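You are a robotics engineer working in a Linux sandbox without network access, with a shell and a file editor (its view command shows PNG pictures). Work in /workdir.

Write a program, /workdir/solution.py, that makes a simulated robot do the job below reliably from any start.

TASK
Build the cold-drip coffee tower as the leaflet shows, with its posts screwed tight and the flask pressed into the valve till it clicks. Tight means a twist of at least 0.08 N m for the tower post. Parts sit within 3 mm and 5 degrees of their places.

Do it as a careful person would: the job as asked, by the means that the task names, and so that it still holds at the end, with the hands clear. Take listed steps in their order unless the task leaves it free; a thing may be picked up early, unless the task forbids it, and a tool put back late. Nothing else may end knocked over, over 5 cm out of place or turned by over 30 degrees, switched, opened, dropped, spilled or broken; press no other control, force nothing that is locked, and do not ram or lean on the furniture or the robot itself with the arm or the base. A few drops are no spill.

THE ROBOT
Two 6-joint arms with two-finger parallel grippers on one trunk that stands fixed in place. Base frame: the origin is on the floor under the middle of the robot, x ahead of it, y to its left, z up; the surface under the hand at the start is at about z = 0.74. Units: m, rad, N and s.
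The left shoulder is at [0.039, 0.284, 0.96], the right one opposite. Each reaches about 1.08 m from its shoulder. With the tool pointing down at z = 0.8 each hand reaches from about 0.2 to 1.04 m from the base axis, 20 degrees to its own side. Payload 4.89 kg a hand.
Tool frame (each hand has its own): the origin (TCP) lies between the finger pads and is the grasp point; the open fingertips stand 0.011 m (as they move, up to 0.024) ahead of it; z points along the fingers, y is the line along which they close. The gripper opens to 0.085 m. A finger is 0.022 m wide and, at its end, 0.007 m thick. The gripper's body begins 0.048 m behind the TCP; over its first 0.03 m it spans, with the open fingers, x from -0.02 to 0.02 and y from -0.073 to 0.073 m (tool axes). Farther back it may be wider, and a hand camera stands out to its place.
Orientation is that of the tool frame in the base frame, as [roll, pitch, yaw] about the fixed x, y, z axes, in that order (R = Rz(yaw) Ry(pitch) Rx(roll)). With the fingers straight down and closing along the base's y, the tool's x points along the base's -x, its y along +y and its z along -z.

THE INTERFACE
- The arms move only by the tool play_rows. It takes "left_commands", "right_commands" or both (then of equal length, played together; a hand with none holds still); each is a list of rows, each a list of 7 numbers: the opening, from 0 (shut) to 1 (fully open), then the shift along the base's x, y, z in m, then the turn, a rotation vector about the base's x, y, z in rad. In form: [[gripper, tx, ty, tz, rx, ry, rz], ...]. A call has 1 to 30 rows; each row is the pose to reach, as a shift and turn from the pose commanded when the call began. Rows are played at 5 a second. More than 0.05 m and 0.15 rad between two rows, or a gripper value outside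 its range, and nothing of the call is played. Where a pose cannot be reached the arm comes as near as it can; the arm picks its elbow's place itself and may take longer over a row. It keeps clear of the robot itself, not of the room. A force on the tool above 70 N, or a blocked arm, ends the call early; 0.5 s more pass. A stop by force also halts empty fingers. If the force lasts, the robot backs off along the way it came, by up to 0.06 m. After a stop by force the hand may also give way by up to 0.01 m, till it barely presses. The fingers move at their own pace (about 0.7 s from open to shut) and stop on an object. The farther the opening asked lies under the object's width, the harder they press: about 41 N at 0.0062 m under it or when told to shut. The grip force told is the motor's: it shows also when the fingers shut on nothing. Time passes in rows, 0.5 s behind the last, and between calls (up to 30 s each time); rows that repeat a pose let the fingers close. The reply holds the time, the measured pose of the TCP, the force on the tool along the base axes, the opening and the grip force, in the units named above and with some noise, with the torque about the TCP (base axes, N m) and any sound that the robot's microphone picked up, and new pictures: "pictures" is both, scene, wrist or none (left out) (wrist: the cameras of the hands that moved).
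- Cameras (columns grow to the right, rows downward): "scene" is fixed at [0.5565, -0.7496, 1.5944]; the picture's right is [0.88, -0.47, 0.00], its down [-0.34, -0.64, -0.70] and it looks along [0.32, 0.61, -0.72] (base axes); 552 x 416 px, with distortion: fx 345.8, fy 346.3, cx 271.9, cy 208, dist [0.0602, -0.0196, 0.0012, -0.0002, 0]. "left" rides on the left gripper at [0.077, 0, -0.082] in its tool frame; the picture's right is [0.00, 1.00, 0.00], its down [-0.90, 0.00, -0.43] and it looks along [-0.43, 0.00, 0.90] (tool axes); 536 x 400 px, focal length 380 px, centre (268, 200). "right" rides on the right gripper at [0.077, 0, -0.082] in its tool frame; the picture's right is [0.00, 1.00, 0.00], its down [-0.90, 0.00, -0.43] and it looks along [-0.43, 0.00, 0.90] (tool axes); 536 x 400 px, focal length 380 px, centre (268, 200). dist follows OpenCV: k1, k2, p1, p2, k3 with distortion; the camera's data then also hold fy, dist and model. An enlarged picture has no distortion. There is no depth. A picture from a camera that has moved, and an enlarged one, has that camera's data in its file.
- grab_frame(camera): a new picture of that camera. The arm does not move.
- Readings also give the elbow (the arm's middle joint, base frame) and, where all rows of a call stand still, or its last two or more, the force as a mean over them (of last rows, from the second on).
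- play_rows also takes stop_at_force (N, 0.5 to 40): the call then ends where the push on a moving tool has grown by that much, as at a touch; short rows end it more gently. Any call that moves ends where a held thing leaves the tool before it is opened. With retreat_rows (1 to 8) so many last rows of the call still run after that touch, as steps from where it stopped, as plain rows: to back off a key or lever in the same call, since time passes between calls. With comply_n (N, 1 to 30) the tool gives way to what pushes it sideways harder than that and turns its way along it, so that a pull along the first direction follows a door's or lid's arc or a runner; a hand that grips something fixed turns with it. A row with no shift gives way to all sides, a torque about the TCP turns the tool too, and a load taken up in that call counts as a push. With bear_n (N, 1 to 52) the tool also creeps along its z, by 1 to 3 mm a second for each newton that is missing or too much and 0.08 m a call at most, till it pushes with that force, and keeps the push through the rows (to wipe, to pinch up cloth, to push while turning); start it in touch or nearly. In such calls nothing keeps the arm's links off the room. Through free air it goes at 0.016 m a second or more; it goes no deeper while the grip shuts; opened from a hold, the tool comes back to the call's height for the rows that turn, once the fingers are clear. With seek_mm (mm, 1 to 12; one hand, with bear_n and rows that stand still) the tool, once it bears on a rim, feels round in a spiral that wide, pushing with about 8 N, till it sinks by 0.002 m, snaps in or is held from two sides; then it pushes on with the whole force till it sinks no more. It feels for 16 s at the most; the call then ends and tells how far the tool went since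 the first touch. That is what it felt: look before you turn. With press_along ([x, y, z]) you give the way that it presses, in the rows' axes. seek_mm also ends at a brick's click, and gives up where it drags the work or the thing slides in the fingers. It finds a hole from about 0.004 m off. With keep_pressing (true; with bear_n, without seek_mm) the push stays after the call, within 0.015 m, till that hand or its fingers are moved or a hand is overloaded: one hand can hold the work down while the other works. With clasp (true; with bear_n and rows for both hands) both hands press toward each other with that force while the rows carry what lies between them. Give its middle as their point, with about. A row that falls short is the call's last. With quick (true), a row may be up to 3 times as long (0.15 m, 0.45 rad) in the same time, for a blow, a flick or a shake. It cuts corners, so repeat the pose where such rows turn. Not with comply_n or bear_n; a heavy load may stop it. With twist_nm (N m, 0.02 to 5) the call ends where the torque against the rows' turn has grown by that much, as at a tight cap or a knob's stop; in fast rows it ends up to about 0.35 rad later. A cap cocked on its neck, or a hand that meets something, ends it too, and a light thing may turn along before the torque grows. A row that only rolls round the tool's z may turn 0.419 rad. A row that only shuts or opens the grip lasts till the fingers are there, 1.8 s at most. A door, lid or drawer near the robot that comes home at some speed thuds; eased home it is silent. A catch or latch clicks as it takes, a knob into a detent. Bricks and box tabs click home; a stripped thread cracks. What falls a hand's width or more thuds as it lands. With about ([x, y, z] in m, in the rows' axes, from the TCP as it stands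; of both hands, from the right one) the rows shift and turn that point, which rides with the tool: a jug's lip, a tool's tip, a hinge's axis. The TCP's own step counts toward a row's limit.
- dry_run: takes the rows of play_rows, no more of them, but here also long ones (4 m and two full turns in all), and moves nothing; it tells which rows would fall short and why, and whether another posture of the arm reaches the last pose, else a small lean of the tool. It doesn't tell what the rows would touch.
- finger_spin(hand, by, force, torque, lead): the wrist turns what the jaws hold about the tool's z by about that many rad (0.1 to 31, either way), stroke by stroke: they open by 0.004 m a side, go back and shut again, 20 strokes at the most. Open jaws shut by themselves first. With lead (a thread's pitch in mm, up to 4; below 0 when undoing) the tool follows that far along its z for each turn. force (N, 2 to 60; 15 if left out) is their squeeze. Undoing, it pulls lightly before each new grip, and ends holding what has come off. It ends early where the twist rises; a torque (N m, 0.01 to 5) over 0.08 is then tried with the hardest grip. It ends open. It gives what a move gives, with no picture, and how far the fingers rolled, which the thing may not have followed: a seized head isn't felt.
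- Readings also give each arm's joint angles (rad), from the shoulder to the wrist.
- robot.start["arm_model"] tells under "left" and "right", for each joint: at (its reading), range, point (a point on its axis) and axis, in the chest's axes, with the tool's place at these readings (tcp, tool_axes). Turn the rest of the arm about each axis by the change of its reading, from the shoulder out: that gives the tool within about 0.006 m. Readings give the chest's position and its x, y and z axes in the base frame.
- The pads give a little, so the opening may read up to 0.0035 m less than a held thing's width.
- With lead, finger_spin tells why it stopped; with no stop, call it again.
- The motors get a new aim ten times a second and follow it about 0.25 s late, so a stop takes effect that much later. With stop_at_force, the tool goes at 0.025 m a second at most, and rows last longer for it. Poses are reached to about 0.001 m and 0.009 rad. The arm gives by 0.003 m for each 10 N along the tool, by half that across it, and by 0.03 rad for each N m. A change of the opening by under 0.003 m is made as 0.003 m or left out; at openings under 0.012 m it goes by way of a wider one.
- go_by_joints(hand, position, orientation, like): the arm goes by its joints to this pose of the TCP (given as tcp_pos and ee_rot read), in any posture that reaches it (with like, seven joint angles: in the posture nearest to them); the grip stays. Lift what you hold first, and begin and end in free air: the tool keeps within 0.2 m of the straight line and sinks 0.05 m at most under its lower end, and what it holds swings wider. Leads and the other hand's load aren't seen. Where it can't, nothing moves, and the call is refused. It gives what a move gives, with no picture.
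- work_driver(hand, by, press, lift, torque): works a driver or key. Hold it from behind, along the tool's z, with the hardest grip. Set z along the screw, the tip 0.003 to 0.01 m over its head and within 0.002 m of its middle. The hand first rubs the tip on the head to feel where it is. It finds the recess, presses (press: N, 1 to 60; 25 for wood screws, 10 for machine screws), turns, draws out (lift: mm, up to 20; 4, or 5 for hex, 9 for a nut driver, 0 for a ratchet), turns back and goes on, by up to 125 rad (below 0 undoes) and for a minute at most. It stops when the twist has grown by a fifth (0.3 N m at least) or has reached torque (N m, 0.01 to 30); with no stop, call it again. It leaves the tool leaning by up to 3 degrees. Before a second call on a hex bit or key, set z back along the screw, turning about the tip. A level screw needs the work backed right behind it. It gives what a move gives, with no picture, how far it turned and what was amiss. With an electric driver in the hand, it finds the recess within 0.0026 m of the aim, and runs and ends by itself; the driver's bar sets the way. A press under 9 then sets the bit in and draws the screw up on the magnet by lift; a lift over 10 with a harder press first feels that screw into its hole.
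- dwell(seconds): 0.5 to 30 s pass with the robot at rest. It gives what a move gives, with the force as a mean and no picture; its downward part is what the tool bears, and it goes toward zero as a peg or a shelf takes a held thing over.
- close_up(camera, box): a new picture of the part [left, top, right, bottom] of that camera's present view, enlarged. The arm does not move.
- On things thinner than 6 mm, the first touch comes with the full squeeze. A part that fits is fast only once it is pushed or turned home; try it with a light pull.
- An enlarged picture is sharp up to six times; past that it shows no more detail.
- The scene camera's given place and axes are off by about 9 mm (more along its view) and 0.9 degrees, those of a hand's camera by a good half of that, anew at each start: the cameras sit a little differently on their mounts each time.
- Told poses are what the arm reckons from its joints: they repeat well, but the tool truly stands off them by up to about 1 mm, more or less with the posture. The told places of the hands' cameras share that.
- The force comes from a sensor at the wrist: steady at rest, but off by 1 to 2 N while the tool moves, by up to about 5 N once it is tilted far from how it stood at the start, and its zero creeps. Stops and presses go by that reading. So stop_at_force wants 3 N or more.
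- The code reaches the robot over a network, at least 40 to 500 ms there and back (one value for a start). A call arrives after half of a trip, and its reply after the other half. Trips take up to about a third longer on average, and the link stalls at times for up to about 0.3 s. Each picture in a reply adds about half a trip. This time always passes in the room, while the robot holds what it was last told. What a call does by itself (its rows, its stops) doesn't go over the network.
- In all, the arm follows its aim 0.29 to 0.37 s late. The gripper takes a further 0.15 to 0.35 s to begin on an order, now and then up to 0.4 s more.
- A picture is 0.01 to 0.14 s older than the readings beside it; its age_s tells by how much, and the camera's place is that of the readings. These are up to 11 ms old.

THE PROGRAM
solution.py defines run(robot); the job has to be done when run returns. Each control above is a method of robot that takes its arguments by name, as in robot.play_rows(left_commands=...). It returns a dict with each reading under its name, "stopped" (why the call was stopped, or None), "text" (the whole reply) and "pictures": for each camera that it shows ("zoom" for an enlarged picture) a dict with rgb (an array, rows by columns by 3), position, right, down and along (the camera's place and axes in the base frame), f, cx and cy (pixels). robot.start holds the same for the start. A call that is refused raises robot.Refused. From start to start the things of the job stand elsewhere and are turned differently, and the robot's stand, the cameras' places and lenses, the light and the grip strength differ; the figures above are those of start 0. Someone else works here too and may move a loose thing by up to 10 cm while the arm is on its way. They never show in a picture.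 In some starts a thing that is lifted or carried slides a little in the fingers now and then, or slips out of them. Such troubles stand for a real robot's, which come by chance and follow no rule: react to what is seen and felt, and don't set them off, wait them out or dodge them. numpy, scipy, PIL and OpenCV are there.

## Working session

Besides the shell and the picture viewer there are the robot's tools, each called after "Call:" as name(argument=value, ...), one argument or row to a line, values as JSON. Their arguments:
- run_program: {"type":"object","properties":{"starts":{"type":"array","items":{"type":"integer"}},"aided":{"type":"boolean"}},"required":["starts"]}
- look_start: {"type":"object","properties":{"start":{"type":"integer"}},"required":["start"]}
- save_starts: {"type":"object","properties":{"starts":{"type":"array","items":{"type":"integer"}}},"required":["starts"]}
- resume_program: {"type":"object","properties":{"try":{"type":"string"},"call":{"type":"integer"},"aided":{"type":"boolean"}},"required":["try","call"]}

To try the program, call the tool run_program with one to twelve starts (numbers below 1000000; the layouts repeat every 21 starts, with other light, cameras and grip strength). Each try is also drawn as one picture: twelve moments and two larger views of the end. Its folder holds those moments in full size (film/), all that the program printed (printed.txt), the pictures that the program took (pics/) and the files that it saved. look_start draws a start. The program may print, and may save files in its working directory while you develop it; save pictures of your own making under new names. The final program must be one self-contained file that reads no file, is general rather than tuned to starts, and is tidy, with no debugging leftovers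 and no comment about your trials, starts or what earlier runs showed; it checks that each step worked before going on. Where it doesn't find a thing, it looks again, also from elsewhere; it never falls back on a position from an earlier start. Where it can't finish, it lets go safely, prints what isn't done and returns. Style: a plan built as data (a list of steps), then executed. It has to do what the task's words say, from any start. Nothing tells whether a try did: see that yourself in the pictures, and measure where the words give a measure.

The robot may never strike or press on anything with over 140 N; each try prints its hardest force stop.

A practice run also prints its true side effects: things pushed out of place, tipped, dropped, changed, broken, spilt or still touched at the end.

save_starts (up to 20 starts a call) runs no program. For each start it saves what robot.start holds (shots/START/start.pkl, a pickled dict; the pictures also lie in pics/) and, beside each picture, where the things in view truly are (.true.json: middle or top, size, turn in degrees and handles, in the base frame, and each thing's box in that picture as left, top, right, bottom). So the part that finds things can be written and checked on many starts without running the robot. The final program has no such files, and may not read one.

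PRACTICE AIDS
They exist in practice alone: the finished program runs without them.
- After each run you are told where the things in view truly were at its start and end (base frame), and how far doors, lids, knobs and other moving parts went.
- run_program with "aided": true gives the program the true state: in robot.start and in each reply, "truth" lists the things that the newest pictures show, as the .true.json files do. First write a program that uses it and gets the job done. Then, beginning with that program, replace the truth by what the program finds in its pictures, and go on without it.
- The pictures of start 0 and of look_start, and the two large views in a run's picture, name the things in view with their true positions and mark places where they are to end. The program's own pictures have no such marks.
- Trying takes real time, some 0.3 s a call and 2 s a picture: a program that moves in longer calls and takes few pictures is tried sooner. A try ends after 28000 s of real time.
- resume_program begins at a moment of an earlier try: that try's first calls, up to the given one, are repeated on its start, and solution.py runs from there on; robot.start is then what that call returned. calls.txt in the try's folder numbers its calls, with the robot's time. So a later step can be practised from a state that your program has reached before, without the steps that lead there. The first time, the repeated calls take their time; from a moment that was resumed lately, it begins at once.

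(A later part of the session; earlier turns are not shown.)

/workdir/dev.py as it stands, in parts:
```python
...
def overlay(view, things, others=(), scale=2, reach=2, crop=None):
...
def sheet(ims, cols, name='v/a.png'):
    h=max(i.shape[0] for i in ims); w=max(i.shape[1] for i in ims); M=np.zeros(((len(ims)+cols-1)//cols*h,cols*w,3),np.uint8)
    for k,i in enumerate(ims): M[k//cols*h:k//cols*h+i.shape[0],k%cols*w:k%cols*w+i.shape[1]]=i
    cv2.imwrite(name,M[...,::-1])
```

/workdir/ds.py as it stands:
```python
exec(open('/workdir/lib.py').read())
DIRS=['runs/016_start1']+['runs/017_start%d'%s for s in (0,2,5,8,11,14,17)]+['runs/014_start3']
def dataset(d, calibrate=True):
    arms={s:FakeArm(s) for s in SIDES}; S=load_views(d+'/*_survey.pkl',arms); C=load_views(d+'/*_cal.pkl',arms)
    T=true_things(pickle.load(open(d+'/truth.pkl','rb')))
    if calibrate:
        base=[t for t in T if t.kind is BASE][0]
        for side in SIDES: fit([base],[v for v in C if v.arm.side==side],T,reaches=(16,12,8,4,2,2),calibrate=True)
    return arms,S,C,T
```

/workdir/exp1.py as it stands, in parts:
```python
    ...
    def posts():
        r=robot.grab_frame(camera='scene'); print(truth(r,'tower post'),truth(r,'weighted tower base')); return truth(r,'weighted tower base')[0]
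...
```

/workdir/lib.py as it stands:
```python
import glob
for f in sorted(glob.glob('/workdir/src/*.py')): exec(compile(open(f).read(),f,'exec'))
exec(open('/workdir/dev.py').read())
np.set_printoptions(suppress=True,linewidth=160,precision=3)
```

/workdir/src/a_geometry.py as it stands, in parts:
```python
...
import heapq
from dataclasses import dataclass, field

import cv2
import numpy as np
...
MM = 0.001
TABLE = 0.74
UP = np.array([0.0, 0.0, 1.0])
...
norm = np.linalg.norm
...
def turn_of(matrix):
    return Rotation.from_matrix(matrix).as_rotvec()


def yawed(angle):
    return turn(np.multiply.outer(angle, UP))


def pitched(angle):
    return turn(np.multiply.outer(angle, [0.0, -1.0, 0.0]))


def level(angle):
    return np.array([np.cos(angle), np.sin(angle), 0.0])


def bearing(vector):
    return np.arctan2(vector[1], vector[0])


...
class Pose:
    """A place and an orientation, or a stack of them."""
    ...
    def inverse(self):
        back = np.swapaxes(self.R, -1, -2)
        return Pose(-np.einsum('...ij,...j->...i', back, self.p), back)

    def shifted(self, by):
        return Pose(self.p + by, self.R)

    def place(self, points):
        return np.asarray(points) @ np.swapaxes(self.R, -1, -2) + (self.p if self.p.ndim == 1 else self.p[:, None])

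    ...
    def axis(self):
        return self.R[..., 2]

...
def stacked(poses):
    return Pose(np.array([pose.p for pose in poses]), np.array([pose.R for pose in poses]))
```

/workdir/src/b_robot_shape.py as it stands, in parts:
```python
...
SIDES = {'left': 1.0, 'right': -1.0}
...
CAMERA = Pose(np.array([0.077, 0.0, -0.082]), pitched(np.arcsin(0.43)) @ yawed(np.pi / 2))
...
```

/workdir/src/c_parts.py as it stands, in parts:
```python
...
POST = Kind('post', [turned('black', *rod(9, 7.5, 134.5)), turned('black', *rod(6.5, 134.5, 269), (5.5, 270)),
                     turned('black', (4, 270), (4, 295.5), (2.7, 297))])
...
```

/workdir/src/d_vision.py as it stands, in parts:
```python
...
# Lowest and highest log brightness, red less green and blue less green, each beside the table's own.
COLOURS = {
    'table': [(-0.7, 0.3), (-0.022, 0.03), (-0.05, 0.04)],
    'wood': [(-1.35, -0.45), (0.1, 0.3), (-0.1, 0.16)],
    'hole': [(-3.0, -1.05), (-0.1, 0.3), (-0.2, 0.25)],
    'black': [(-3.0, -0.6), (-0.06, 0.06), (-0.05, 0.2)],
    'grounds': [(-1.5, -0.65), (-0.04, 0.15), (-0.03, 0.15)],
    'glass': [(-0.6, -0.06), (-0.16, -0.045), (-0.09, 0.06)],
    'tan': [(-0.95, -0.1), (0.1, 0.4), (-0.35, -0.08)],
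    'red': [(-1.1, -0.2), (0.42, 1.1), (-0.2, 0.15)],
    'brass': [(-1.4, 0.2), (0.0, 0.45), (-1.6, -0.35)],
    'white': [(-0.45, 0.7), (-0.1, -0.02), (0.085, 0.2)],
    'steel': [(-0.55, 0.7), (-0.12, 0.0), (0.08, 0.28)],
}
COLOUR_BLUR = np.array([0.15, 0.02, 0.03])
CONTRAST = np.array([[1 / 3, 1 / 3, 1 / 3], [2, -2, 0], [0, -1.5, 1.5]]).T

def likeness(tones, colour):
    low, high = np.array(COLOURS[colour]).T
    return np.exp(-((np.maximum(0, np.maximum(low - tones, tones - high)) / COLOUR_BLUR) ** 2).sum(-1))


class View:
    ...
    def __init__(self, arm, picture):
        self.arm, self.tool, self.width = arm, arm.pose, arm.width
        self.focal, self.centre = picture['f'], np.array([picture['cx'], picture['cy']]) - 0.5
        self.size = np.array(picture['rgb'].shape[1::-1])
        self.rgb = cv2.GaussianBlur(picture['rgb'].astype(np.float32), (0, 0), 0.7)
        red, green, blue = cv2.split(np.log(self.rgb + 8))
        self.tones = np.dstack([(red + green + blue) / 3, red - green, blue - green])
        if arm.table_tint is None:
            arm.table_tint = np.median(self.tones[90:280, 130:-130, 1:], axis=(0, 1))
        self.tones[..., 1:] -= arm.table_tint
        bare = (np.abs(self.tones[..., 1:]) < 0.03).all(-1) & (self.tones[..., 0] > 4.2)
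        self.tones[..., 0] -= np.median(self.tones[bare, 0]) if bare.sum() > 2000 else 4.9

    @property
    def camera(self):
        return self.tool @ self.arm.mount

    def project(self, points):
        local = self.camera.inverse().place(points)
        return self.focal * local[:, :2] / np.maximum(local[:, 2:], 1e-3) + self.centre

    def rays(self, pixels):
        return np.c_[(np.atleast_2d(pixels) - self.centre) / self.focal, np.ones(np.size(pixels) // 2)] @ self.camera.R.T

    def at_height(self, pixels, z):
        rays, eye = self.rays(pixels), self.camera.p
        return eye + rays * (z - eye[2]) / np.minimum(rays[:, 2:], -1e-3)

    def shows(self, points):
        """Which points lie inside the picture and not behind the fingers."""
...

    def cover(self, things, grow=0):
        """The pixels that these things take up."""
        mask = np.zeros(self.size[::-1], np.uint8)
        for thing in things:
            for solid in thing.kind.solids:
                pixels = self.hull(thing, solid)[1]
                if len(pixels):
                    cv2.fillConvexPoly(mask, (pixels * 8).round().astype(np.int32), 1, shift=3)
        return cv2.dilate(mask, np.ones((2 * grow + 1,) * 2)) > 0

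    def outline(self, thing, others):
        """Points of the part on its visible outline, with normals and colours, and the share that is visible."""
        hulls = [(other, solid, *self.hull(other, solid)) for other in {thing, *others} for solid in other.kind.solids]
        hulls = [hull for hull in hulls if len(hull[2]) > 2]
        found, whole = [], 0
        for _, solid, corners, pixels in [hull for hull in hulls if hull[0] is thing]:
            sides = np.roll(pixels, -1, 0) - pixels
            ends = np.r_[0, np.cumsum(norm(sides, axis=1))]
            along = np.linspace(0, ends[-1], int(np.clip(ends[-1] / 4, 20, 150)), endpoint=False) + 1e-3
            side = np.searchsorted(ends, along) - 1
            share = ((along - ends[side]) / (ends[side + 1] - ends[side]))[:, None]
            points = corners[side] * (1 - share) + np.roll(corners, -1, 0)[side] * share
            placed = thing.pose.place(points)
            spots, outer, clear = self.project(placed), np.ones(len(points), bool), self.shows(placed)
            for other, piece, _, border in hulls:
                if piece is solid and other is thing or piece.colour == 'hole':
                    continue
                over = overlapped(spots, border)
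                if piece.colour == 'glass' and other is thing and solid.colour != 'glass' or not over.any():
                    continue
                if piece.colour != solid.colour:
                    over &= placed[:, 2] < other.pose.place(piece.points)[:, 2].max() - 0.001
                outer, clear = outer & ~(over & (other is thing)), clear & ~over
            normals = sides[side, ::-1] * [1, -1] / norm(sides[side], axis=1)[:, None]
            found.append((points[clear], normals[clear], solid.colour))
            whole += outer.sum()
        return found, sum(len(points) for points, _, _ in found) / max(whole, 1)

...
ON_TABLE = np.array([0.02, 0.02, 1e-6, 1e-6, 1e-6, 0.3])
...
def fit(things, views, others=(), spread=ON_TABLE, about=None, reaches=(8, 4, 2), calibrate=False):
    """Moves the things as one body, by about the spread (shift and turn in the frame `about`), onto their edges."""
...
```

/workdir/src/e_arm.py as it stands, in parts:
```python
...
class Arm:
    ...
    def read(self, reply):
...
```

```bash
cd /workdir; python3 - <<'EOF'
import re
s=open('src/d_vision.py').read()
s=s.replace("""        bare = (np.abs(self.tones[..., 1:]) < 0.03).all(-1) & (self.tones[..., 0] > 4.2)
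        self.tones[..., 0] -= np.median(self.tones[bare, 0]) if bare.sum() > 2000 else 4.9
""","""        bare = (np.abs(self.tones[..., 1:]) < [0.035, 0.06]).all(-1) & (self.tones[..., 0] > 4.2)
        self.tones -= np.median(self.tones[bare][::7], 0) if bare.sum() > 15000 else np.float32([4.9, 0, 0])
""")
open('src/d_vision.py','w').write(s)
EOF
cat > t.py <<'EOF'
exec(open('ds.py').read())
def ortho(v,c,R,z,half=0.11,ppm=2.2):
    a,b=np.meshgrid(np.arange(-half,half,MM/ppm),np.arange(-half/2,half/2,MM/ppm)); P=c*[1,1,0]+a.reshape(-1,1)*R[:,0]+b.reshape(-1,1)*R[:,1]+z*UP
    im=cv2.remap(v.raw,v.project(P).reshape(*a.shape,2).astype(np.float32),None,cv2.INTER_CUBIC)
    for x in range(-100,101,10): im[::5,int((x+half*1000)*ppm)]=(255,0,0) if x%50==0 else (0,0,255)
    for y in range(-50,51,10): im[int((y+half*500)*ppm),::5]=(255,0,0) if y%50==0 else (0,0,255)
    return im
ims=[]
for d,ks in (('runs/016_start1',(0,3)),('runs/017_start2',(1,2))):
    arms,S,C,T=dataset(d); posts=[t for t in T if t.kind is POST]; R=yawed(bearing(posts[0].pose.p-posts[2].pose.p))
    for k in ks: ims.append(ortho(S[k],posts[1].pose.p,R,TABLE+0.04))
for k in (4,7): ims.append(ortho(S[k],np.array([0.745,-0.415,0]),np.eye(3),TABLE+0.024))
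sheet(ims,3)
EOF
python3 t.py
```

```text
(no output)
```

View /workdir/v/a.png

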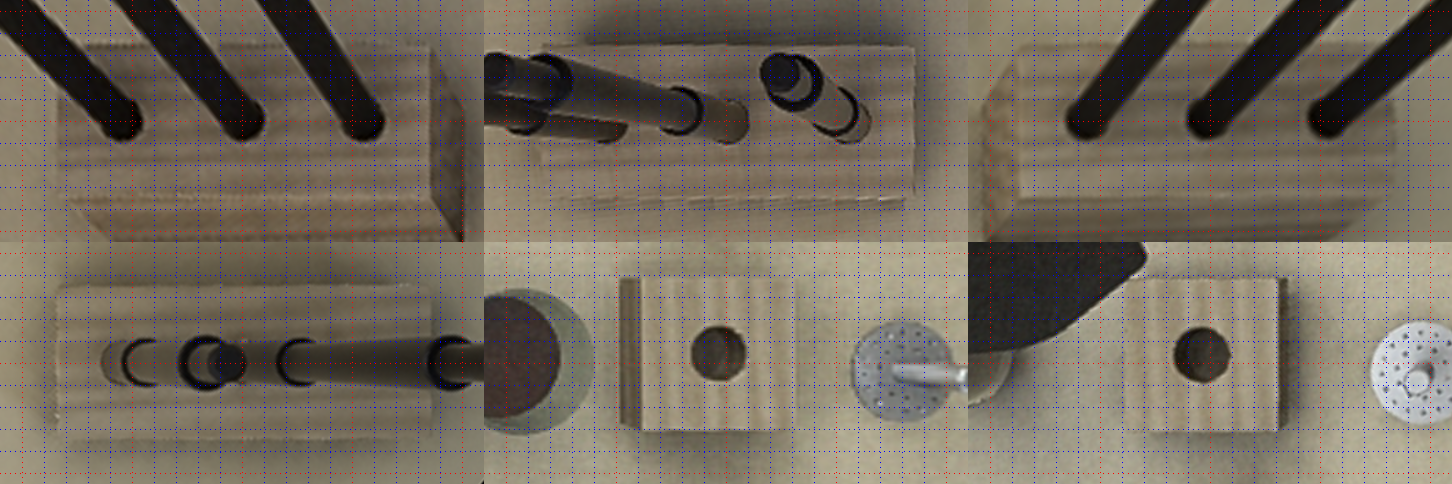

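```bash
cd /workdir; cat > src/c_parts.py <<'EOF'
# ---------------------------------------------------------------- the parts (measures in mm, z up from the lowest point)

HOLE_CIRCLE = 74
THIRDS = np.arange(3) * 2 * np.pi / 3


@dataclass
class Solid:
    """A convex piece of a part. The drums are the cylinders that stand for it as an obstacle."""
    colour: str
    points: np.ndarray
    drums: list


def ring(radius, z, at=(0, 0), count=48):
    angles = np.arange(count) * 2 * np.pi / count
    radius *= 1 + np.pi ** 2 / 3 / count ** 2
    return np.c_[at[0] + radius * np.cos(angles), at[1] + radius * np.sin(angles), np.full(count, z)] * MM


def turned(colour, *profile):
    """A solid of revolution from pairs of radius and height."""
    radii, heights = np.array(profile, float).T * MM
    levels = np.linspace(heights[0], heights[-1], 2 + int(np.ptp(radii) / 0.006))
    drums = [[0, 0, (low + high) / 2, *UP, np.interp(np.linspace(low, high), heights, radii).max(), (high - low) / 2]
             for low, high in zip(levels, levels[1:])]
    return Solid(colour, np.vstack([ring(*pair) for pair in profile]), drums)


def rod(radius, low, high):
    return [(radius, z) for z in np.linspace(low, high, 6)]


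def hole(radius, z, at=(0, 0)):
    return Solid('hole', ring(radius, z, at, 24), [])


def box(length, width, height):
    corners = [(x, y, z) for x in (-length / 2, length / 2) for y in (-width / 2, width / 2) for z in (0, height)]
    drums = [[x * MM, y * MM, height / 2 * MM, *UP, 0.023, height / 2 * MM]
             for x in np.linspace(18 - length / 2, length / 2 - 18, round(length / 35)) for y in (-17, 17)]
    return Solid('pine', np.array(corners) * MM, drums)


def holder(hub_radius, half_width=13.8, height=15):
    points = np.vstack([ring(half_width, z, (x, 0), 32) for x in (20, 47, HOLE_CIRCLE) for z in (0, height)])
    half = (HOLE_CIRCLE + half_width) / 2 * MM
    return [turned('wood', (hub_radius, 0), (hub_radius, height))] + [
        Solid('wood', points @ yawed(angle).T,
              [[*(level(angle) * half + UP * height / 2 * MM), *level(angle), half_width * MM, half]]) for angle in THIRDS]


def spread_out(points, spacing):
    """As few of the points as leave no gap wider than the spacing."""
    chosen, gaps = [], np.ones(len(points))
    while gaps.max() > spacing:
        chosen.append(points[gaps.argmax()])
        gaps = np.minimum(gaps, norm(points - chosen[-1], axis=1))
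    return np.array(chosen)


@dataclass
class Zone:
    """Where the jaws can take a part: its width there, the fingertips' lowest height and the way out from its axis."""
    width: float
    floor: float
    out: float = 0


class Kind:
    """A kind of part. It is round, or looks the same from a number of sides."""

    def __init__(self, name, solids, *zones, sides=0):
        self.name, self.solids, self.zones, self.sides = name, solids, zones, sides
        self.points = np.vstack([solid.points for solid in solids])
        self.drums = np.array([drum for solid in solids for drum in solid.drums])
        self.height, self.radius = self.points[:, 2].max(), norm(self.points[:, :2], axis=1).max()
        self.skin = spread_out(self.points, 0.02)
        self.middle = np.array([0, 0, self.height / 2])

    def resting(self, tilt):
        """Its pose on the table, leaning by that much."""
        return Pose((TABLE - (self.points @ pitched(tilt)[2]).min()) * UP, pitched(tilt))

    def stances(self):
        """The poses in which it may come to rest."""
        if self.sides:
            return [self.resting(0)]
        profile = np.c_[norm(self.points[:, :2], axis=1), self.points[:, 2]]
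        hull = cv2.convexHull(np.vstack([profile, profile * [-1, 1]]).round(4).astype(np.float32))[:, 0]
        sides = np.roll(hull, -1, 0) - hull
        return [self.resting(np.arctan2(abs(up), out)) for out, up in sides if up >= 0 and np.hypot(out, up) > 0.014]


BASE = Kind('base', [turned('wood', (96, 0), (96, 22.5), (95.5, 23.5), (94.5, 24))]
            + [hole(4.5, 24, HOLE_CIRCLE * level(angle)) for angle in THIRDS], sides=3)
POST = Kind('post', [turned(None, (4, 0), (4, 7.5)), turned('black', *rod(9, 7.5, 134.5)),
                     turned('black', *rod(6.5, 134.5, 269), (5.5, 270)), turned('black', (4, 270), (4, 295.5), (2.7, 297))],
            Zone(8, 273), Zone(18, 100))
CARAFE = Kind('carafe', [turned('glass', (37, 0), (37, 38), (24, 80.5)), turned('tan', (24.5, 80.5), (24.5, 97)),
                         turned(None, (24, 97), (24, 100))], Zone(49, 82))
FUNNEL = Kind('funnel', [turned('white', (20.3, 0), (20.3, 7)), turned('white', (27, 7), (27, 21), (26, 22))], Zone(54, 4))
LARGE_HOLDER = Kind('large holder', holder(36.7), Zone(27.6, 2, 48), sides=3)
SMALL_HOLDER = Kind('small holder', holder(28.6), Zone(27.6, 2, 42), sides=3)
CUP = Kind('cup', [turned(None, (20, 0), (20, 18)), turned('grounds', (24.8, 21), (24.8, 74)),
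                   turned('glass', (28, 18), (28, 98))], Zone(56, 74))
SPREADER = Kind('spreader', [turned('steel', (24, 0), (24, 3)), turned('steel', (6, 3), (6, 43), (5, 44))], Zone(12, 26))
FINIAL = Kind('finial', [turned('brass', (9, 0), (9, 18.5), (8.5, 20.7), (7.2, 22.3), (4.5, 23.2))], Zone(18, 4))
VALVE = Kind('valve', [turned('brass', (11.5, 0), (11.5, 24)), turned('brass', (19, 24), (19, 51.2), (18.2, 52))],
             Zone(38, 28))
BULB = [(43 * np.sin(angle), 61.5 - 43 * np.cos(angle)) for angle in np.linspace(0.28, 2.2, 12)]
FLASK = Kind('flask', [turned('red', (12, 0), (12, 20)), turned('glass', *BULB, (24, 102)),
                       turned('tan', (24.5, 106.5), (24.5, 122)), turned(None, (24, 122), (24, 125))], Zone(49, 104))
LID = Kind('lid', [turned('wood', (20.3, 0), (20.3, 8)), turned('wood', (26, 8), (26, 17.3), (25.1, 19.2), (23, 20))],
           Zone(52, 3))
RACK = Kind('rack', [box(170, 70, 40)], sides=2)
BLOCK = Kind('block', [box(70, 70, 24), hole(12.5, 24)], sides=4)


@dataclass(eq=False)
class Thing:
    """Its state is one of loose, held, lost, built and fixed."""
    kind: Kind
    pose: Pose
    state: str = 'loose'

    @property
    def middle(self):
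        return self.pose.place(self.kind.middle)

    def drums(self):
        drums = self.kind.drums
        return np.c_[self.pose.place(drums[:, :3]), drums[:, 3:6] @ self.pose.R.T, drums[:, 6:]]
EOF
python3 - <<'EOF'
s=open('src/d_vision.py').read()
s=s.replace("for other in {thing, *others} for solid in other.kind.solids]","for other in {thing, *others}\n                 for solid in other.kind.solids if solid.colour]")
open('src/d_vision.py','w').write(s)
EOF
cat > t.py <<'EOF'
exec(open('ds.py').read())
for k in (POST,CARAFE,FUNNEL,CUP,SPREADER,FINIAL,VALVE,FLASK,LID): print(k.name,len(k.drums),len(k.skin),[round(np.degrees(s.tilt)) for s in k.stances()],end='; ')
from collections import defaultdict
D=defaultdict(list)
for d in DIRS:
    arms,S,C,T=dataset(d); posts=[t for t in T if t.kind is POST]
    T.append(Thing(RACK,Pose(posts[1].pose.p*[1,1,0]+TABLE*UP,yawed(bearing(posts[0].pose.p-posts[2].pose.p)))))
    for v in S+C:
        yy,xx=np.mgrid[:400:4,:536:4]; ok=v.shows(v.camera.p+0.3*v.rays(np.c_[xx.ravel(),yy.ravel()])).reshape(xx.shape); ok=cv2.resize(ok.astype(np.uint8),(536,400),interpolation=0)>0
        for t in T:
            if t.kind is FLASK and t.pose.tilt>0.1 and False: continue
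            oth=v.cover([o for o in T if o is not t],3)
            for s in t.kind.solids:
                if not s.colour: continue
                m=v.cover([Thing(type('K',(),dict(solids=[s])),t.pose)]); m=cv2.erode(m.astype(np.uint8),np.ones((3,3)))>0
                if s.colour in('glass','wood'): m&=~v.cover([Thing(type('K',(),dict(solids=[q for q in t.kind.solids if q.colour and q.colour!=s.colour])),t.pose)],2)
                px=v.tones[m&ok&~oth]
                if len(px): D[t.kind.name+' '+s.colour].append(px[np.random.randint(len(px),size=min(len(px),150))])
        g=np.stack(np.meshgrid(np.arange(0.6,0.98,0.02),np.arange(-0.52,0.6,0.02),[TABLE]),-1).reshape(-1,3)
        g=g[v.shows(g)]; uv=v.project(g).round().astype(int); uv=uv[~v.cover(T,4)[uv[:,1],uv[:,0]]]; D['table table'].append(v.tones[uv[:,1],uv[:,0]])
print()
for k,x in D.items():
    x=np.vstack(x); c=k.split()[-1]
    print('%-22s'%k,' | '.join(' '.join('%5.2f'%q for q in np.percentile(x[:,i],(3,15,50,85,97))) for i in range(3)), 'like %.2f tab %.2f'%(likeness(x,c).mean() if c in COLOURS else 0,likeness(x,'table').mean()))
pickle.dump({k:np.vstack(x) for k,x in D.items()},open('v/tones.pkl','wb'))
EOF
python3 t.py
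```

```text
post 4 12 [91, 95, 90]; carafe 5 22 [102, 180, 0, 90]; funnel 2 12 [180, 0]; cup 3 25 [180, 0, 66, 90]; spreader 2 6 [114, 0]; finial 1 2 [0, 90]; valve 2 11 [180, 0, 73, 90]; flask 9 41 [109, 180, 0, 58]; lid 2 10 [180, 0]; 
base wood              -1.23 -0.96 -0.84 -0.70 -0.51 |  0.10  0.14  0.20  0.23  0.26 | -0.10 -0.05 -0.01  0.04  0.07 like 0.96 tab 0.01
large holder wood      -1.59 -1.22 -0.80 -0.57 -0.39 |  0.00  0.06  0.17  0.22  0.25 | -0.15 -0.08  0.00  0.07  0.12 like 0.73 tab 0.12
small holder wood      -1.47 -1.17 -0.82 -0.69 -0.58 |  0.03  0.12  0.18  0.23  0.26 | -0.14 -0.07  0.00  0.09  0.14 like 0.87 tab 0.01
spreader steel         -0.61 -0.37 -0.15  0.23  0.44 | -0.09 -0.06 -0.05 -0.03 -0.00 |  0.03  0.09  0.13  0.16  0.20 like 0.91 tab 0.09
post black             -1.81 -1.65 -1.51 -1.02 -0.25 | -0.04 -0.01  0.02  0.04  0.07 | -0.05 -0.02  0.04  0.09  0.17 like 0.91 tab 0.10
rack pine              -0.70 -0.53 -0.37 -0.21 -0.13 |  0.01  0.03  0.05  0.07  0.09 | -0.11 -0.08 -0.04 -0.00  0.01 like 0.00 tab 0.51
table table            -0.25 -0.08  0.01  0.07  0.13 | -0.02 -0.01  0.00  0.01  0.02 | -0.03 -0.01  0.00  0.02  0.04 like 0.99 tab 0.99
base hole              -2.81 -2.60 -2.15 -1.59 -1.08 |  0.01  0.10  0.25  0.37  0.44 | -0.18 -0.11  0.00  0.10  0.15 like 0.70 tab 0.00
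carafe glass           -0.40 -0.31 -0.21 -0.08 -0.01 | -0.09 -0.08 -0.07 -0.02 -0.00 | -0.06 -0.04 -0.02  0.01  0.03 like 0.79 tab 0.28
funnel white           -0.45 -0.18  0.18  0.32  0.41 | -0.07 -0.06 -0.05 -0.03  0.01 |  0.00  0.07  0.12  0.14  0.15 like 0.86 tab 0.13
valve brass            -1.61 -1.07 -0.74 -0.54 -0.20 |  0.10  0.18  0.24  0.27  0.48 | -1.44 -0.99 -0.81 -0.58 -0.23 like 0.89 tab 0.01
flask red              -1.03 -0.79 -0.64 -0.46 -0.23 | -0.03  0.05  0.35  0.71  0.76 | -0.19 -0.13 -0.03  0.04  0.07 like 0.41 tab 0.12
flask glass            -0.54 -0.43 -0.30 -0.13 -0.00 | -0.11 -0.10 -0.08 -0.01  0.03 | -0.06 -0.05 -0.02  0.01  0.05 like 0.77 tab 0.25
finial brass           -0.99 -0.87 -0.70 -0.23  0.12 |  0.04  0.11  0.20  0.24  0.26 | -0.99 -0.88 -0.68 -0.39 -0.10 like 0.89 tab 0.02
carafe tan             -0.97 -0.84 -0.43 -0.13  0.02 | -0.06 -0.04  0.01  0.26  0.30 | -0.34 -0.26 -0.05 -0.02  0.04 like 0.37 tab 0.36
lid wood               -1.32 -1.08 -0.86 -0.71 -0.56 |  0.10  0.16  0.21  0.24  0.26 | -0.12 -0.08 -0.04  0.01  0.04 like 0.95 tab 0.01
flask tan              -0.86 -0.72 -0.42 -0.20 -0.09 | -0.07 -0.04  0.09  0.26  0.29 | -0.30 -0.26 -0.07 -0.01  0.04 like 0.48 tab 0.25
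cup grounds            -1.25 -1.11 -0.99 -0.75 -0.42 | -0.02  0.00  0.03  0.12  0.16 | -0.03 -0.01  0.03  0.07  0.10 like 0.91 tab 0.20
cup glass              -0.65 -0.44 -0.21 -0.07  0.00 | -0.06 -0.05 -0.04 -0.02  0.00 | -0.05 -0.04 -0.02  0.00  0.06 like 0.76 tab 0.44
```

```bash
cd /workdir; python3 - <<'EOF'
s=open('src/d_vision.py').read()
a=s.index("COLOURS = {"); b=s.index("COLOUR_BLUR")
s=s[:a]+"""COLOURS = {
    'table': [(-0.55, 0.3), (-0.022, 0.022), (-0.045, 0.045)],
    'pine': [(-0.8, -0.12), (0.035, 0.1), (-0.12, 0.01)],
    'wood': [(-1.45, -0.45), (0.1, 0.3), (-0.12, 0.14)],
    'hole': [(-3.0, -0.95), (0.0, 0.45), (-0.2, 0.2)],
    'black': [(-3.0, -0.7), (-0.05, 0.06), (-0.05, 0.18)],
    'grounds': [(-1.4, -0.65), (-0.02, 0.16), (-0.03, 0.12)],
    'glass': [(-0.65, -0.06), (-0.14, -0.04), (-0.08, 0.05)],
    'tan': [(-1.0, -0.15), (0.1, 0.33), (-0.35, -0.06)],
    'red': [(-1.1, -0.2), (0.36, 1.0), (-0.2, 0.1)],
    'brass': [(-1.6, 0.2), (0.05, 0.45), (-1.6, -0.35)],
    'white': [(-0.4, 0.7), (-0.09, -0.02), (0.08, 0.18)],
    'steel': [(-0.6, 0.7), (-0.1, -0.01), (0.08, 0.24)],
}
"""+s[b:]
s=s.replace("""np.float32([4.9, 0, 0])
""","""np.float32([4.9, 0, 0])
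        self.shades = {}
""")
s=s.replace("""    def project(self, points):""","""    def shade(self, colour):
        \"\"\"How much each pixel is like the colour.\"\"\"
        if colour not in self.shades:
            self.shades[colour] = likeness(self.tones, colour).astype(np.float32)
        return self.shades[colour]

    @cached_property
    def unblocked(self):
        pixels = np.indices(self.size // 4).T.reshape(-1, 2) * 4 + 1.5
        free = self.shows(self.camera.p + self.rays(pixels)).reshape(self.size[::-1] // 4)
        return cv2.resize(free.astype(np.float32), tuple(self.size)) > 0.9

    def sample(self, image, points):
        \"\"\"The image's values where the points show, and zero outside it.\"\"\"
        pixels = self.project(points.reshape(-1, 3)).round().clip(0, self.size - 1).astype(int)
        return (image[pixels[:, 1], pixels[:, 0]] * self.unblocked[pixels[:, 1], pixels[:, 0]]).reshape(points.shape[:-1])

    def project(self, points):""")
s=s.replace("""    def cover(self, things, grow=0):
        \"\"\"The pixels that these things take up.\"\"\"
        mask = np.zeros(self.size[::-1], np.uint8)
        for thing in things:
            for solid in thing.kind.solids:
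                pixels = self.hull(thing, solid)[1]
                if len(pixels):
""","""    def cover(self, things, grow=0, colour=None):
        \"\"\"The pixels that these things take up, or their solids of one colour.\"\"\"
        mask = np.zeros(self.size[::-1], np.uint8)
        for thing in things:
            for solid in thing.kind.solids:
                pixels = self.hull(thing, solid)[1] if colour in (None, solid.colour) else []
                if len(pixels):
""")
s+='''

# ---------------------------------------------------------------- searching for parts

LYING = np.array([0.02, 0.02, 0.002, 0.1, 0.1, 0.1])


def freedom(thing):
    """The spread and frame for fitting a loose part: one that stands on the table can only slide."""
    if thing.pose.tilt < 0.02 or thing.pose.tilt > np.pi - 0.02:
        return ON_TABLE * [1, 1, 1, 1, 1, 1 if thing.kind.sides else 1e-5], Pose(thing.pose.p)
    return LYING * [1, 1, 10, 1, 1, 1e-5], Pose(thing.middle, thing.pose.R)


class Search:
    """Weighs where the colours that the known things leave unexplained speak for a kind of part."""

    def __init__(self, kind, views, known):
        self.kind, self.views, self.known = kind, views, known
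        self.probes = {}
        for solid in kind.solids:
            if solid.colour:
                middle = solid.points.mean(0) * [1, 1, 1]
                inner = np.vstack([middle + share * (solid.points - middle) for share in (0.85, 0.5)])
                inner = inner if solid.colour != 'black' else solid.points * [0.3, 0.3, 1]
                self.probes.setdefault(solid.colour, []).extend(spread_out(inner, np.ptp(inner, axis=0).max() / 4.5))
        self.maps = [self.weigh_pixels(view) for view in views]

    def weigh_pixels(self, view):
        covered = view.cover(self.known, 3)
        explained = np.any([view.cover(self.known, 3, colour) & (view.shade(colour) > 0.1)
                            for colour in COLOURS if colour != 'table'], 0)
        any_own = np.max([view.shade(colour) for colour in self.probes], 0)
        counts = (~covered | ~explained & (any_own > 0.5)).astype(np.float32)
        maps = {colour: counts * (np.maximum(view.shade(colour), 0.5 * any_own) - view.shade('table'))
                for colour in self.probes}
        return dict(maps, counts=counts, around=np.maximum(view.shade('table'), covered), whole=np.ones_like(counts))

    def evidence(self, poses):
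        """From -1 for bare table to 1 for the part's own colours, and in how many views' worth of pixels."""
        total = count = 0
        for colour, probes in self.probes.items():
            points = poses.place(probes)
            total += sum(view.sample(maps[colour], points) for view, maps in zip(self.views, self.maps)).mean(1)
            count += sum(view.sample(maps['counts'], points) for view, maps in zip(self.views, self.maps)).mean(1)
        return total / (count + 1e-6), count / len(self.probes)

    def score(self, poses):
        """The evidence, made less by few views and by a place that isn't surrounded by the table."""
        skin = poses.place(self.kind.skin)
        ways = np.array([level(angle) for angle in np.arange(12) * np.pi / 6])
        middle = skin.mean(1, keepdims=True)
        around = middle + ways * (((skin - middle) @ ways.T).max(1)[..., None] + 0.02)
        around[..., 2] = TABLE
        free, whole = (sum(view.sample(maps[name], around) for view, maps in zip(self.views, self.maps)).sum(1)
                       for name in ('around', 'whole'))
        value, count = self.evidence(poses)
        return value * count / (count + 0.5) * np.minimum(1, 0.1 + 1.5 * free / (whole + 1))

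    def guesses(self, stances, random, count=500):
        """Poses that put some point of the part on some pixel of its colour."""
        poses = []
        for view, maps in zip(self.views, self.maps):
            for colour, probes in self.probes.items():
                likely = cv2.erode((view.unblocked & (maps[colour] > 0.6)).astype(np.uint8), np.ones((2, 2)))
                _, labels, stats, _ = cv2.connectedComponentsWithStats(likely)
                rows, columns = np.nonzero(likely & (stats[labels, 4] > 12))
                if len(rows):
                    chances = stats[labels[rows, columns], 4] ** -0.7
                    picks = random.choice(len(rows), count, p=chances / chances.sum())
                    guess = Pose(np.zeros(3), yawed(random.uniform(0, 2 * np.pi, count))) @ stacked(stances)[
                        random.integers(len(stances), size=count)]
                    points = (guess @ Pose(random.choice(probes, count))).p
                    poses.append(guess.shifted(view.at_height(np.c_[columns, rows][picks], points[:, 2:]) - points))
        return Pose(np.vstack([np.zeros((0, 3))] + [pose.p for pose in poses]),
                    np.vstack([np.zeros((0, 3, 3))] + [pose.R for pose in poses]))

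    def polish(self, pose, random):
        for scale in (0.008, 0.004, 0.002):
            middle = pose.place(self.kind.middle)
            shifts, yaws = random.normal(0, scale, (120, 3)) * [1, 1, 0], random.normal(0, 20 * scale, 120)
            poses = Pose(middle + shifts, yawed(yaws)) @ pose.shifted(-middle)
            scores = self.score(poses)
            pose = poses[scores.argmax()]
        return pose, scores.max()

    def best(self, stances, is_possible, tries=4):
        """The part that fits best among the places that are possible, or None."""
        random = np.random.default_rng(len(self.known))
        poses = self.guesses(stances, random)
        poses = poses[is_possible((poses @ Pose(self.kind.middle)).p)]
        if not len(poses.p):
            return None
        scores, found = self.score(poses), []
        for _ in range(tries):
            if scores.max() < max(0.1, 0.5 * max([merit for merit, _ in found], default=0)):
                break
            first = poses[scores.argmax()]
            thing = Thing(self.kind, self.polish(first, random)[0])
            scores[(norm(poses.p - first.p, axis=1) < 0.02) & (poses.axis @ first.axis > 0.9)] = 0
            match = fit([thing], self.views, self.known, *freedom(thing))
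            score = self.score(stacked([thing.pose]))[0]
            LOG.append((self.kind.name, thing, score, match))
            if match.seen > 0.2 and match.support > 0.3 and score > 0.25:
                found.append((score * match.support, thing))
        return max(found, key=lambda entry: entry[0], default=(0, None))[1]
'''
open('src/d_vision.py','w').write(s)
s=open('src/a_geometry.py').read()
s=s.replace("from dataclasses import dataclass, field\n","from dataclasses import dataclass, field\nfrom functools import cached_property\n")
open('src/a_geometry.py','w').write(s)
EOF
echo "LOG=[]" >> dev.py
cat > t.py <<'EOF'
exec(open('ds.py').read())
import sys
for d in DIRS[:int(sys.argv[1])]:
    arms,S,C,T=dataset(d); known=[]; t0=time.time(); print(d)
    possible=lambda p:(p[:,0]>0.5)&(p[:,0]<1.12)&(np.abs(p[:,1])<0.8)
    for kind in (BASE,POST,POST,POST,RACK,LARGE_HOLDER,SMALL_HOLDER,FLASK,CARAFE,CUP,LID,FUNNEL,SPREADER,VALVE,FINIAL,FINIAL,FINIAL,BLOCK):
        st=[kind.resting(0)]
        if kind is POST: st=[st[0].shifted(0.006*UP)]
        if kind is FLASK: st=[st[0].shifted(0.0055*UP),kind.resting(1.13),kind.resting(1.45)]
        LOG.clear(); t=Search(kind,S,known).best(st,possible)
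        if t is None: print('  ',kind.name,'NONE',[(round(l[2],2),round(l[3].support,2)) for l in LOG]); continue
        known.append(t); e=min([norm(o.middle-t.middle) for o in T if o.kind is kind],default=0)
        own=[l for l in LOG if l[1] is t][0]; rest=[l for l in LOG if min([norm(o.middle-l[1].middle) for o in T if o.kind is kind]+[norm(t.middle-l[1].middle)])>0.01]
        print(' %s %.1f (%.2f %.2f%s)'%(kind.name[:6],e*1000,own[2],own[3].support,''.join(' / %.2f %.2f'%(l[2],l[3].support) for l in rest[:1])),end='')
    print(' time %.0f'%(time.time()-t0))
EOF
python3 t.py 2
```

```text
runs/016_start1
 base 0.5 (0.86 0.92) post 1.0 (0.30 0.80 / 0.20 0.22)   post NONE [(np.float32(0.15), np.float64(0.86)), (np.float32(0.33), np.float64(0.27)), (np.float32(0.2), np.float64(0.74)), (np.float32(0.23), np.float64(0.28))]
   post NONE [(np.float32(0.15), np.float64(0.86)), (np.float32(0.33), np.float64(0.27)), (np.float32(0.2), np.float64(0.74)), (np.float32(0.23), np.float64(0.28))]
 rack 0.0 (0.37 0.89 / 0.25 0.38) large  0.3 (0.66 0.99 / 0.64 0.70) small  0.8 (0.74 0.98 / 0.47 0.20) flask 1.2 (0.26 0.48 / 0.27 0.00)   carafe NONE [(np.float32(0.11), np.float64(0.63))]
 cup 0.7 (0.51 0.69 / 0.26 0.22) lid 1.3 (0.88 0.99 / 0.28 0.40) funnel 0.8 (0.86 0.87 / 0.72 0.43) spread 1.1 (0.88 1.00 / 0.74 0.37) valve 1.0 (0.84 0.98) finial 1.6 (0.85 0.98) finial 1.0 (0.83 0.95) finial 1.3 (0.83 0.93) block 0.0 (0.52 0.95 / 0.38 0.00) time 16
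runs/017_start0
 base 0.5 (0.87 0.69) post 0.9 (0.51 0.79 / 0.27 0.26) post 0.8 (0.46 0.70 / 0.25 0.25) post 14.8 (0.27 0.51 / 0.22 0.30)   rack NONE [(np.float32(0.16), np.float64(0.65)), (np.float32(0.12), np.float64(0.03)), (np.float32(0.21), np.float64(0.13)), (np.float32(0.13), np.float64(0.15))]
 large  0.4 (0.67 0.95 / 0.67 0.69) small  1.0 (0.78 0.95 / 0.56 0.33) flask 1.2 (0.36 0.37 / 0.26 0.12)   carafe NONE [(np.float32(0.14), np.float64(0.57)), (np.float32(0.09), np.float64(0.05)), (np.float32(0.11), np.float64(0.06))]
 cup 3.9 (0.50 0.45 / 0.15 0.06) lid 1.2 (0.89 0.76 / 0.50 0.20) funnel 2.0 (0.77 0.76 / 0.62 0.18) spread 2.1 (0.80 0.78 / 0.59 0.36) valve 0.9 (0.77 0.58) finial 1.7 (0.65 0.71) finial 1.1 (0.60 0.75) finial 1.2 (0.66 0.53) block 0.0 (0.42 0.66 / 0.26 0.17) time 17
```

```bash
cd /workdir; cat > t.py <<'EOF'
exec(open('ds.py').read())
for d in DIRS:
    arms,S,C,T=dataset(d,False); base=[t for t in T if t.kind is BASE][0]; p0=base.pose.p; print(d[-7:],end=' ')
    for side in SIDES:
        V=[v for v in C if v.arm.side==side]
        m=fit([base],V,T,reaches=(16,12,8,4,2,2),calibrate=True); D=CAMERA.inverse()@arms[side].mount
        b2=Thing(BASE,base.pose); m2=fit([b2],[v for v in S if v.arm.side==side],T)
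        print(side[0],len(V),'%.2f'%m.support,(D.p*1000).round(1),(turn_of(D.R)*1000).round(0),((base.pose.p-p0)*1000).round(1)[:2],'S %.2f'%m2.support,((b2.pose.p-base.pose.p)*1000).round(1)[:2],end=' ')
    print()
arms,S,C,T=dataset(DIRS[1])
sheet([overlay(v,T,scale=1) for v in S+C[:2]+C[6:8]],3)
EOF
python3 t.py
```

```text
_start1 l 6 1.00 [-1.8 -0.7  4.7] [13. -4. -3.] [0.7 0.1] S 0.94 [ 0.1 -0.1] r 6 0.99 [3.2 1.2 4.4] [-4.  2.  0.] [ 1.3 -0.4] S 1.00 [0.6 0.1] 
_start0 l 6 0.99 [ 1.3 -5.2  2.9] [-9. -4. -2.] [-0.4 -0.5] S 0.94 [-0.3 -0.2] r 6 1.00 [ 0.   2.4 10. ] [ 3. -1. -1.] [-0.1 -0.5] S 0.81 [1.5 2.2] 
_start2 l 6 0.99 [-1.8 -4.8 -4.9] [-5. -4. -1.] [ 1. -0.] S 0.97 [-0.3 -0. ] r 6 0.99 [-0.8 -4.2  2.8] [2. 4. 5.] [0.2 1. ] S 0.97 [0.2 0.3] 
_start5 l 6 0.99 [-1.7  5.9  2.1] [-4.  2.  1.] [0.4 0.2] S 0.99 [ 0.1 -0.6] r 6 0.99 [-5.2  1.  -3.9] [-1.  0.  0.] [-0.2 -0.9] S 1.00 [-1.  -0.4] 
_start8 l 6 0.98 [-7.6 -4.8  4. ] [ 3. -2. -7.] [-0.1 -0. ] S 1.00 [-0.5  0.1] r 6 0.99 [-2.5 -0.9 -1.4] [-9.  9. 12.] [0.2 0.1] S 1.00 [-0.3 -0.5] 
start11 l 6 0.98 [-0.8  0.3 -6.3] [ 8. -8. -9.] [0.4 0.3] S 1.00 [-0.2 -0. ] r 6 0.99 [-5.4  0.9  4.2] [ 9. -7.  2.] [0.2 0.3] S 1.00 [-0.1 -0.4] 
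start14 l 6 0.94 [ 3.   1.8 -3.3] [ 6. -7.  3.] [-0.1 -0.2] S 0.89 [0.1 0.5] r 6 0.95 [ 3.   1.4 -4.2] [-6. -0. -4.] [ 0.6 -0.5] S 0.82 [-1.  0.] 
start17 l 6 1.00 [ 1.4 -0.6  7.7] [-3.  7.  3.] [-0.   1.2] S 0.97 [-0.6  0.7] r 6 0.99 [ 0.6 -2.2 -4.8] [ 6.  8. -1.] [-1.  -0.5] S 1.00 [-0.7 -0. ] 
_start3 l 6 0.98 [2.6 1.9 1. ] [-9.  4.  5.] [-0.3 -0.3] S 0.70 [0.5 0.6] r 6 0.96 [-2.2  1.4  0.1] [13. -6.  4.] [0.2 0.1] S 1.00 [0.1 0.6] 
```

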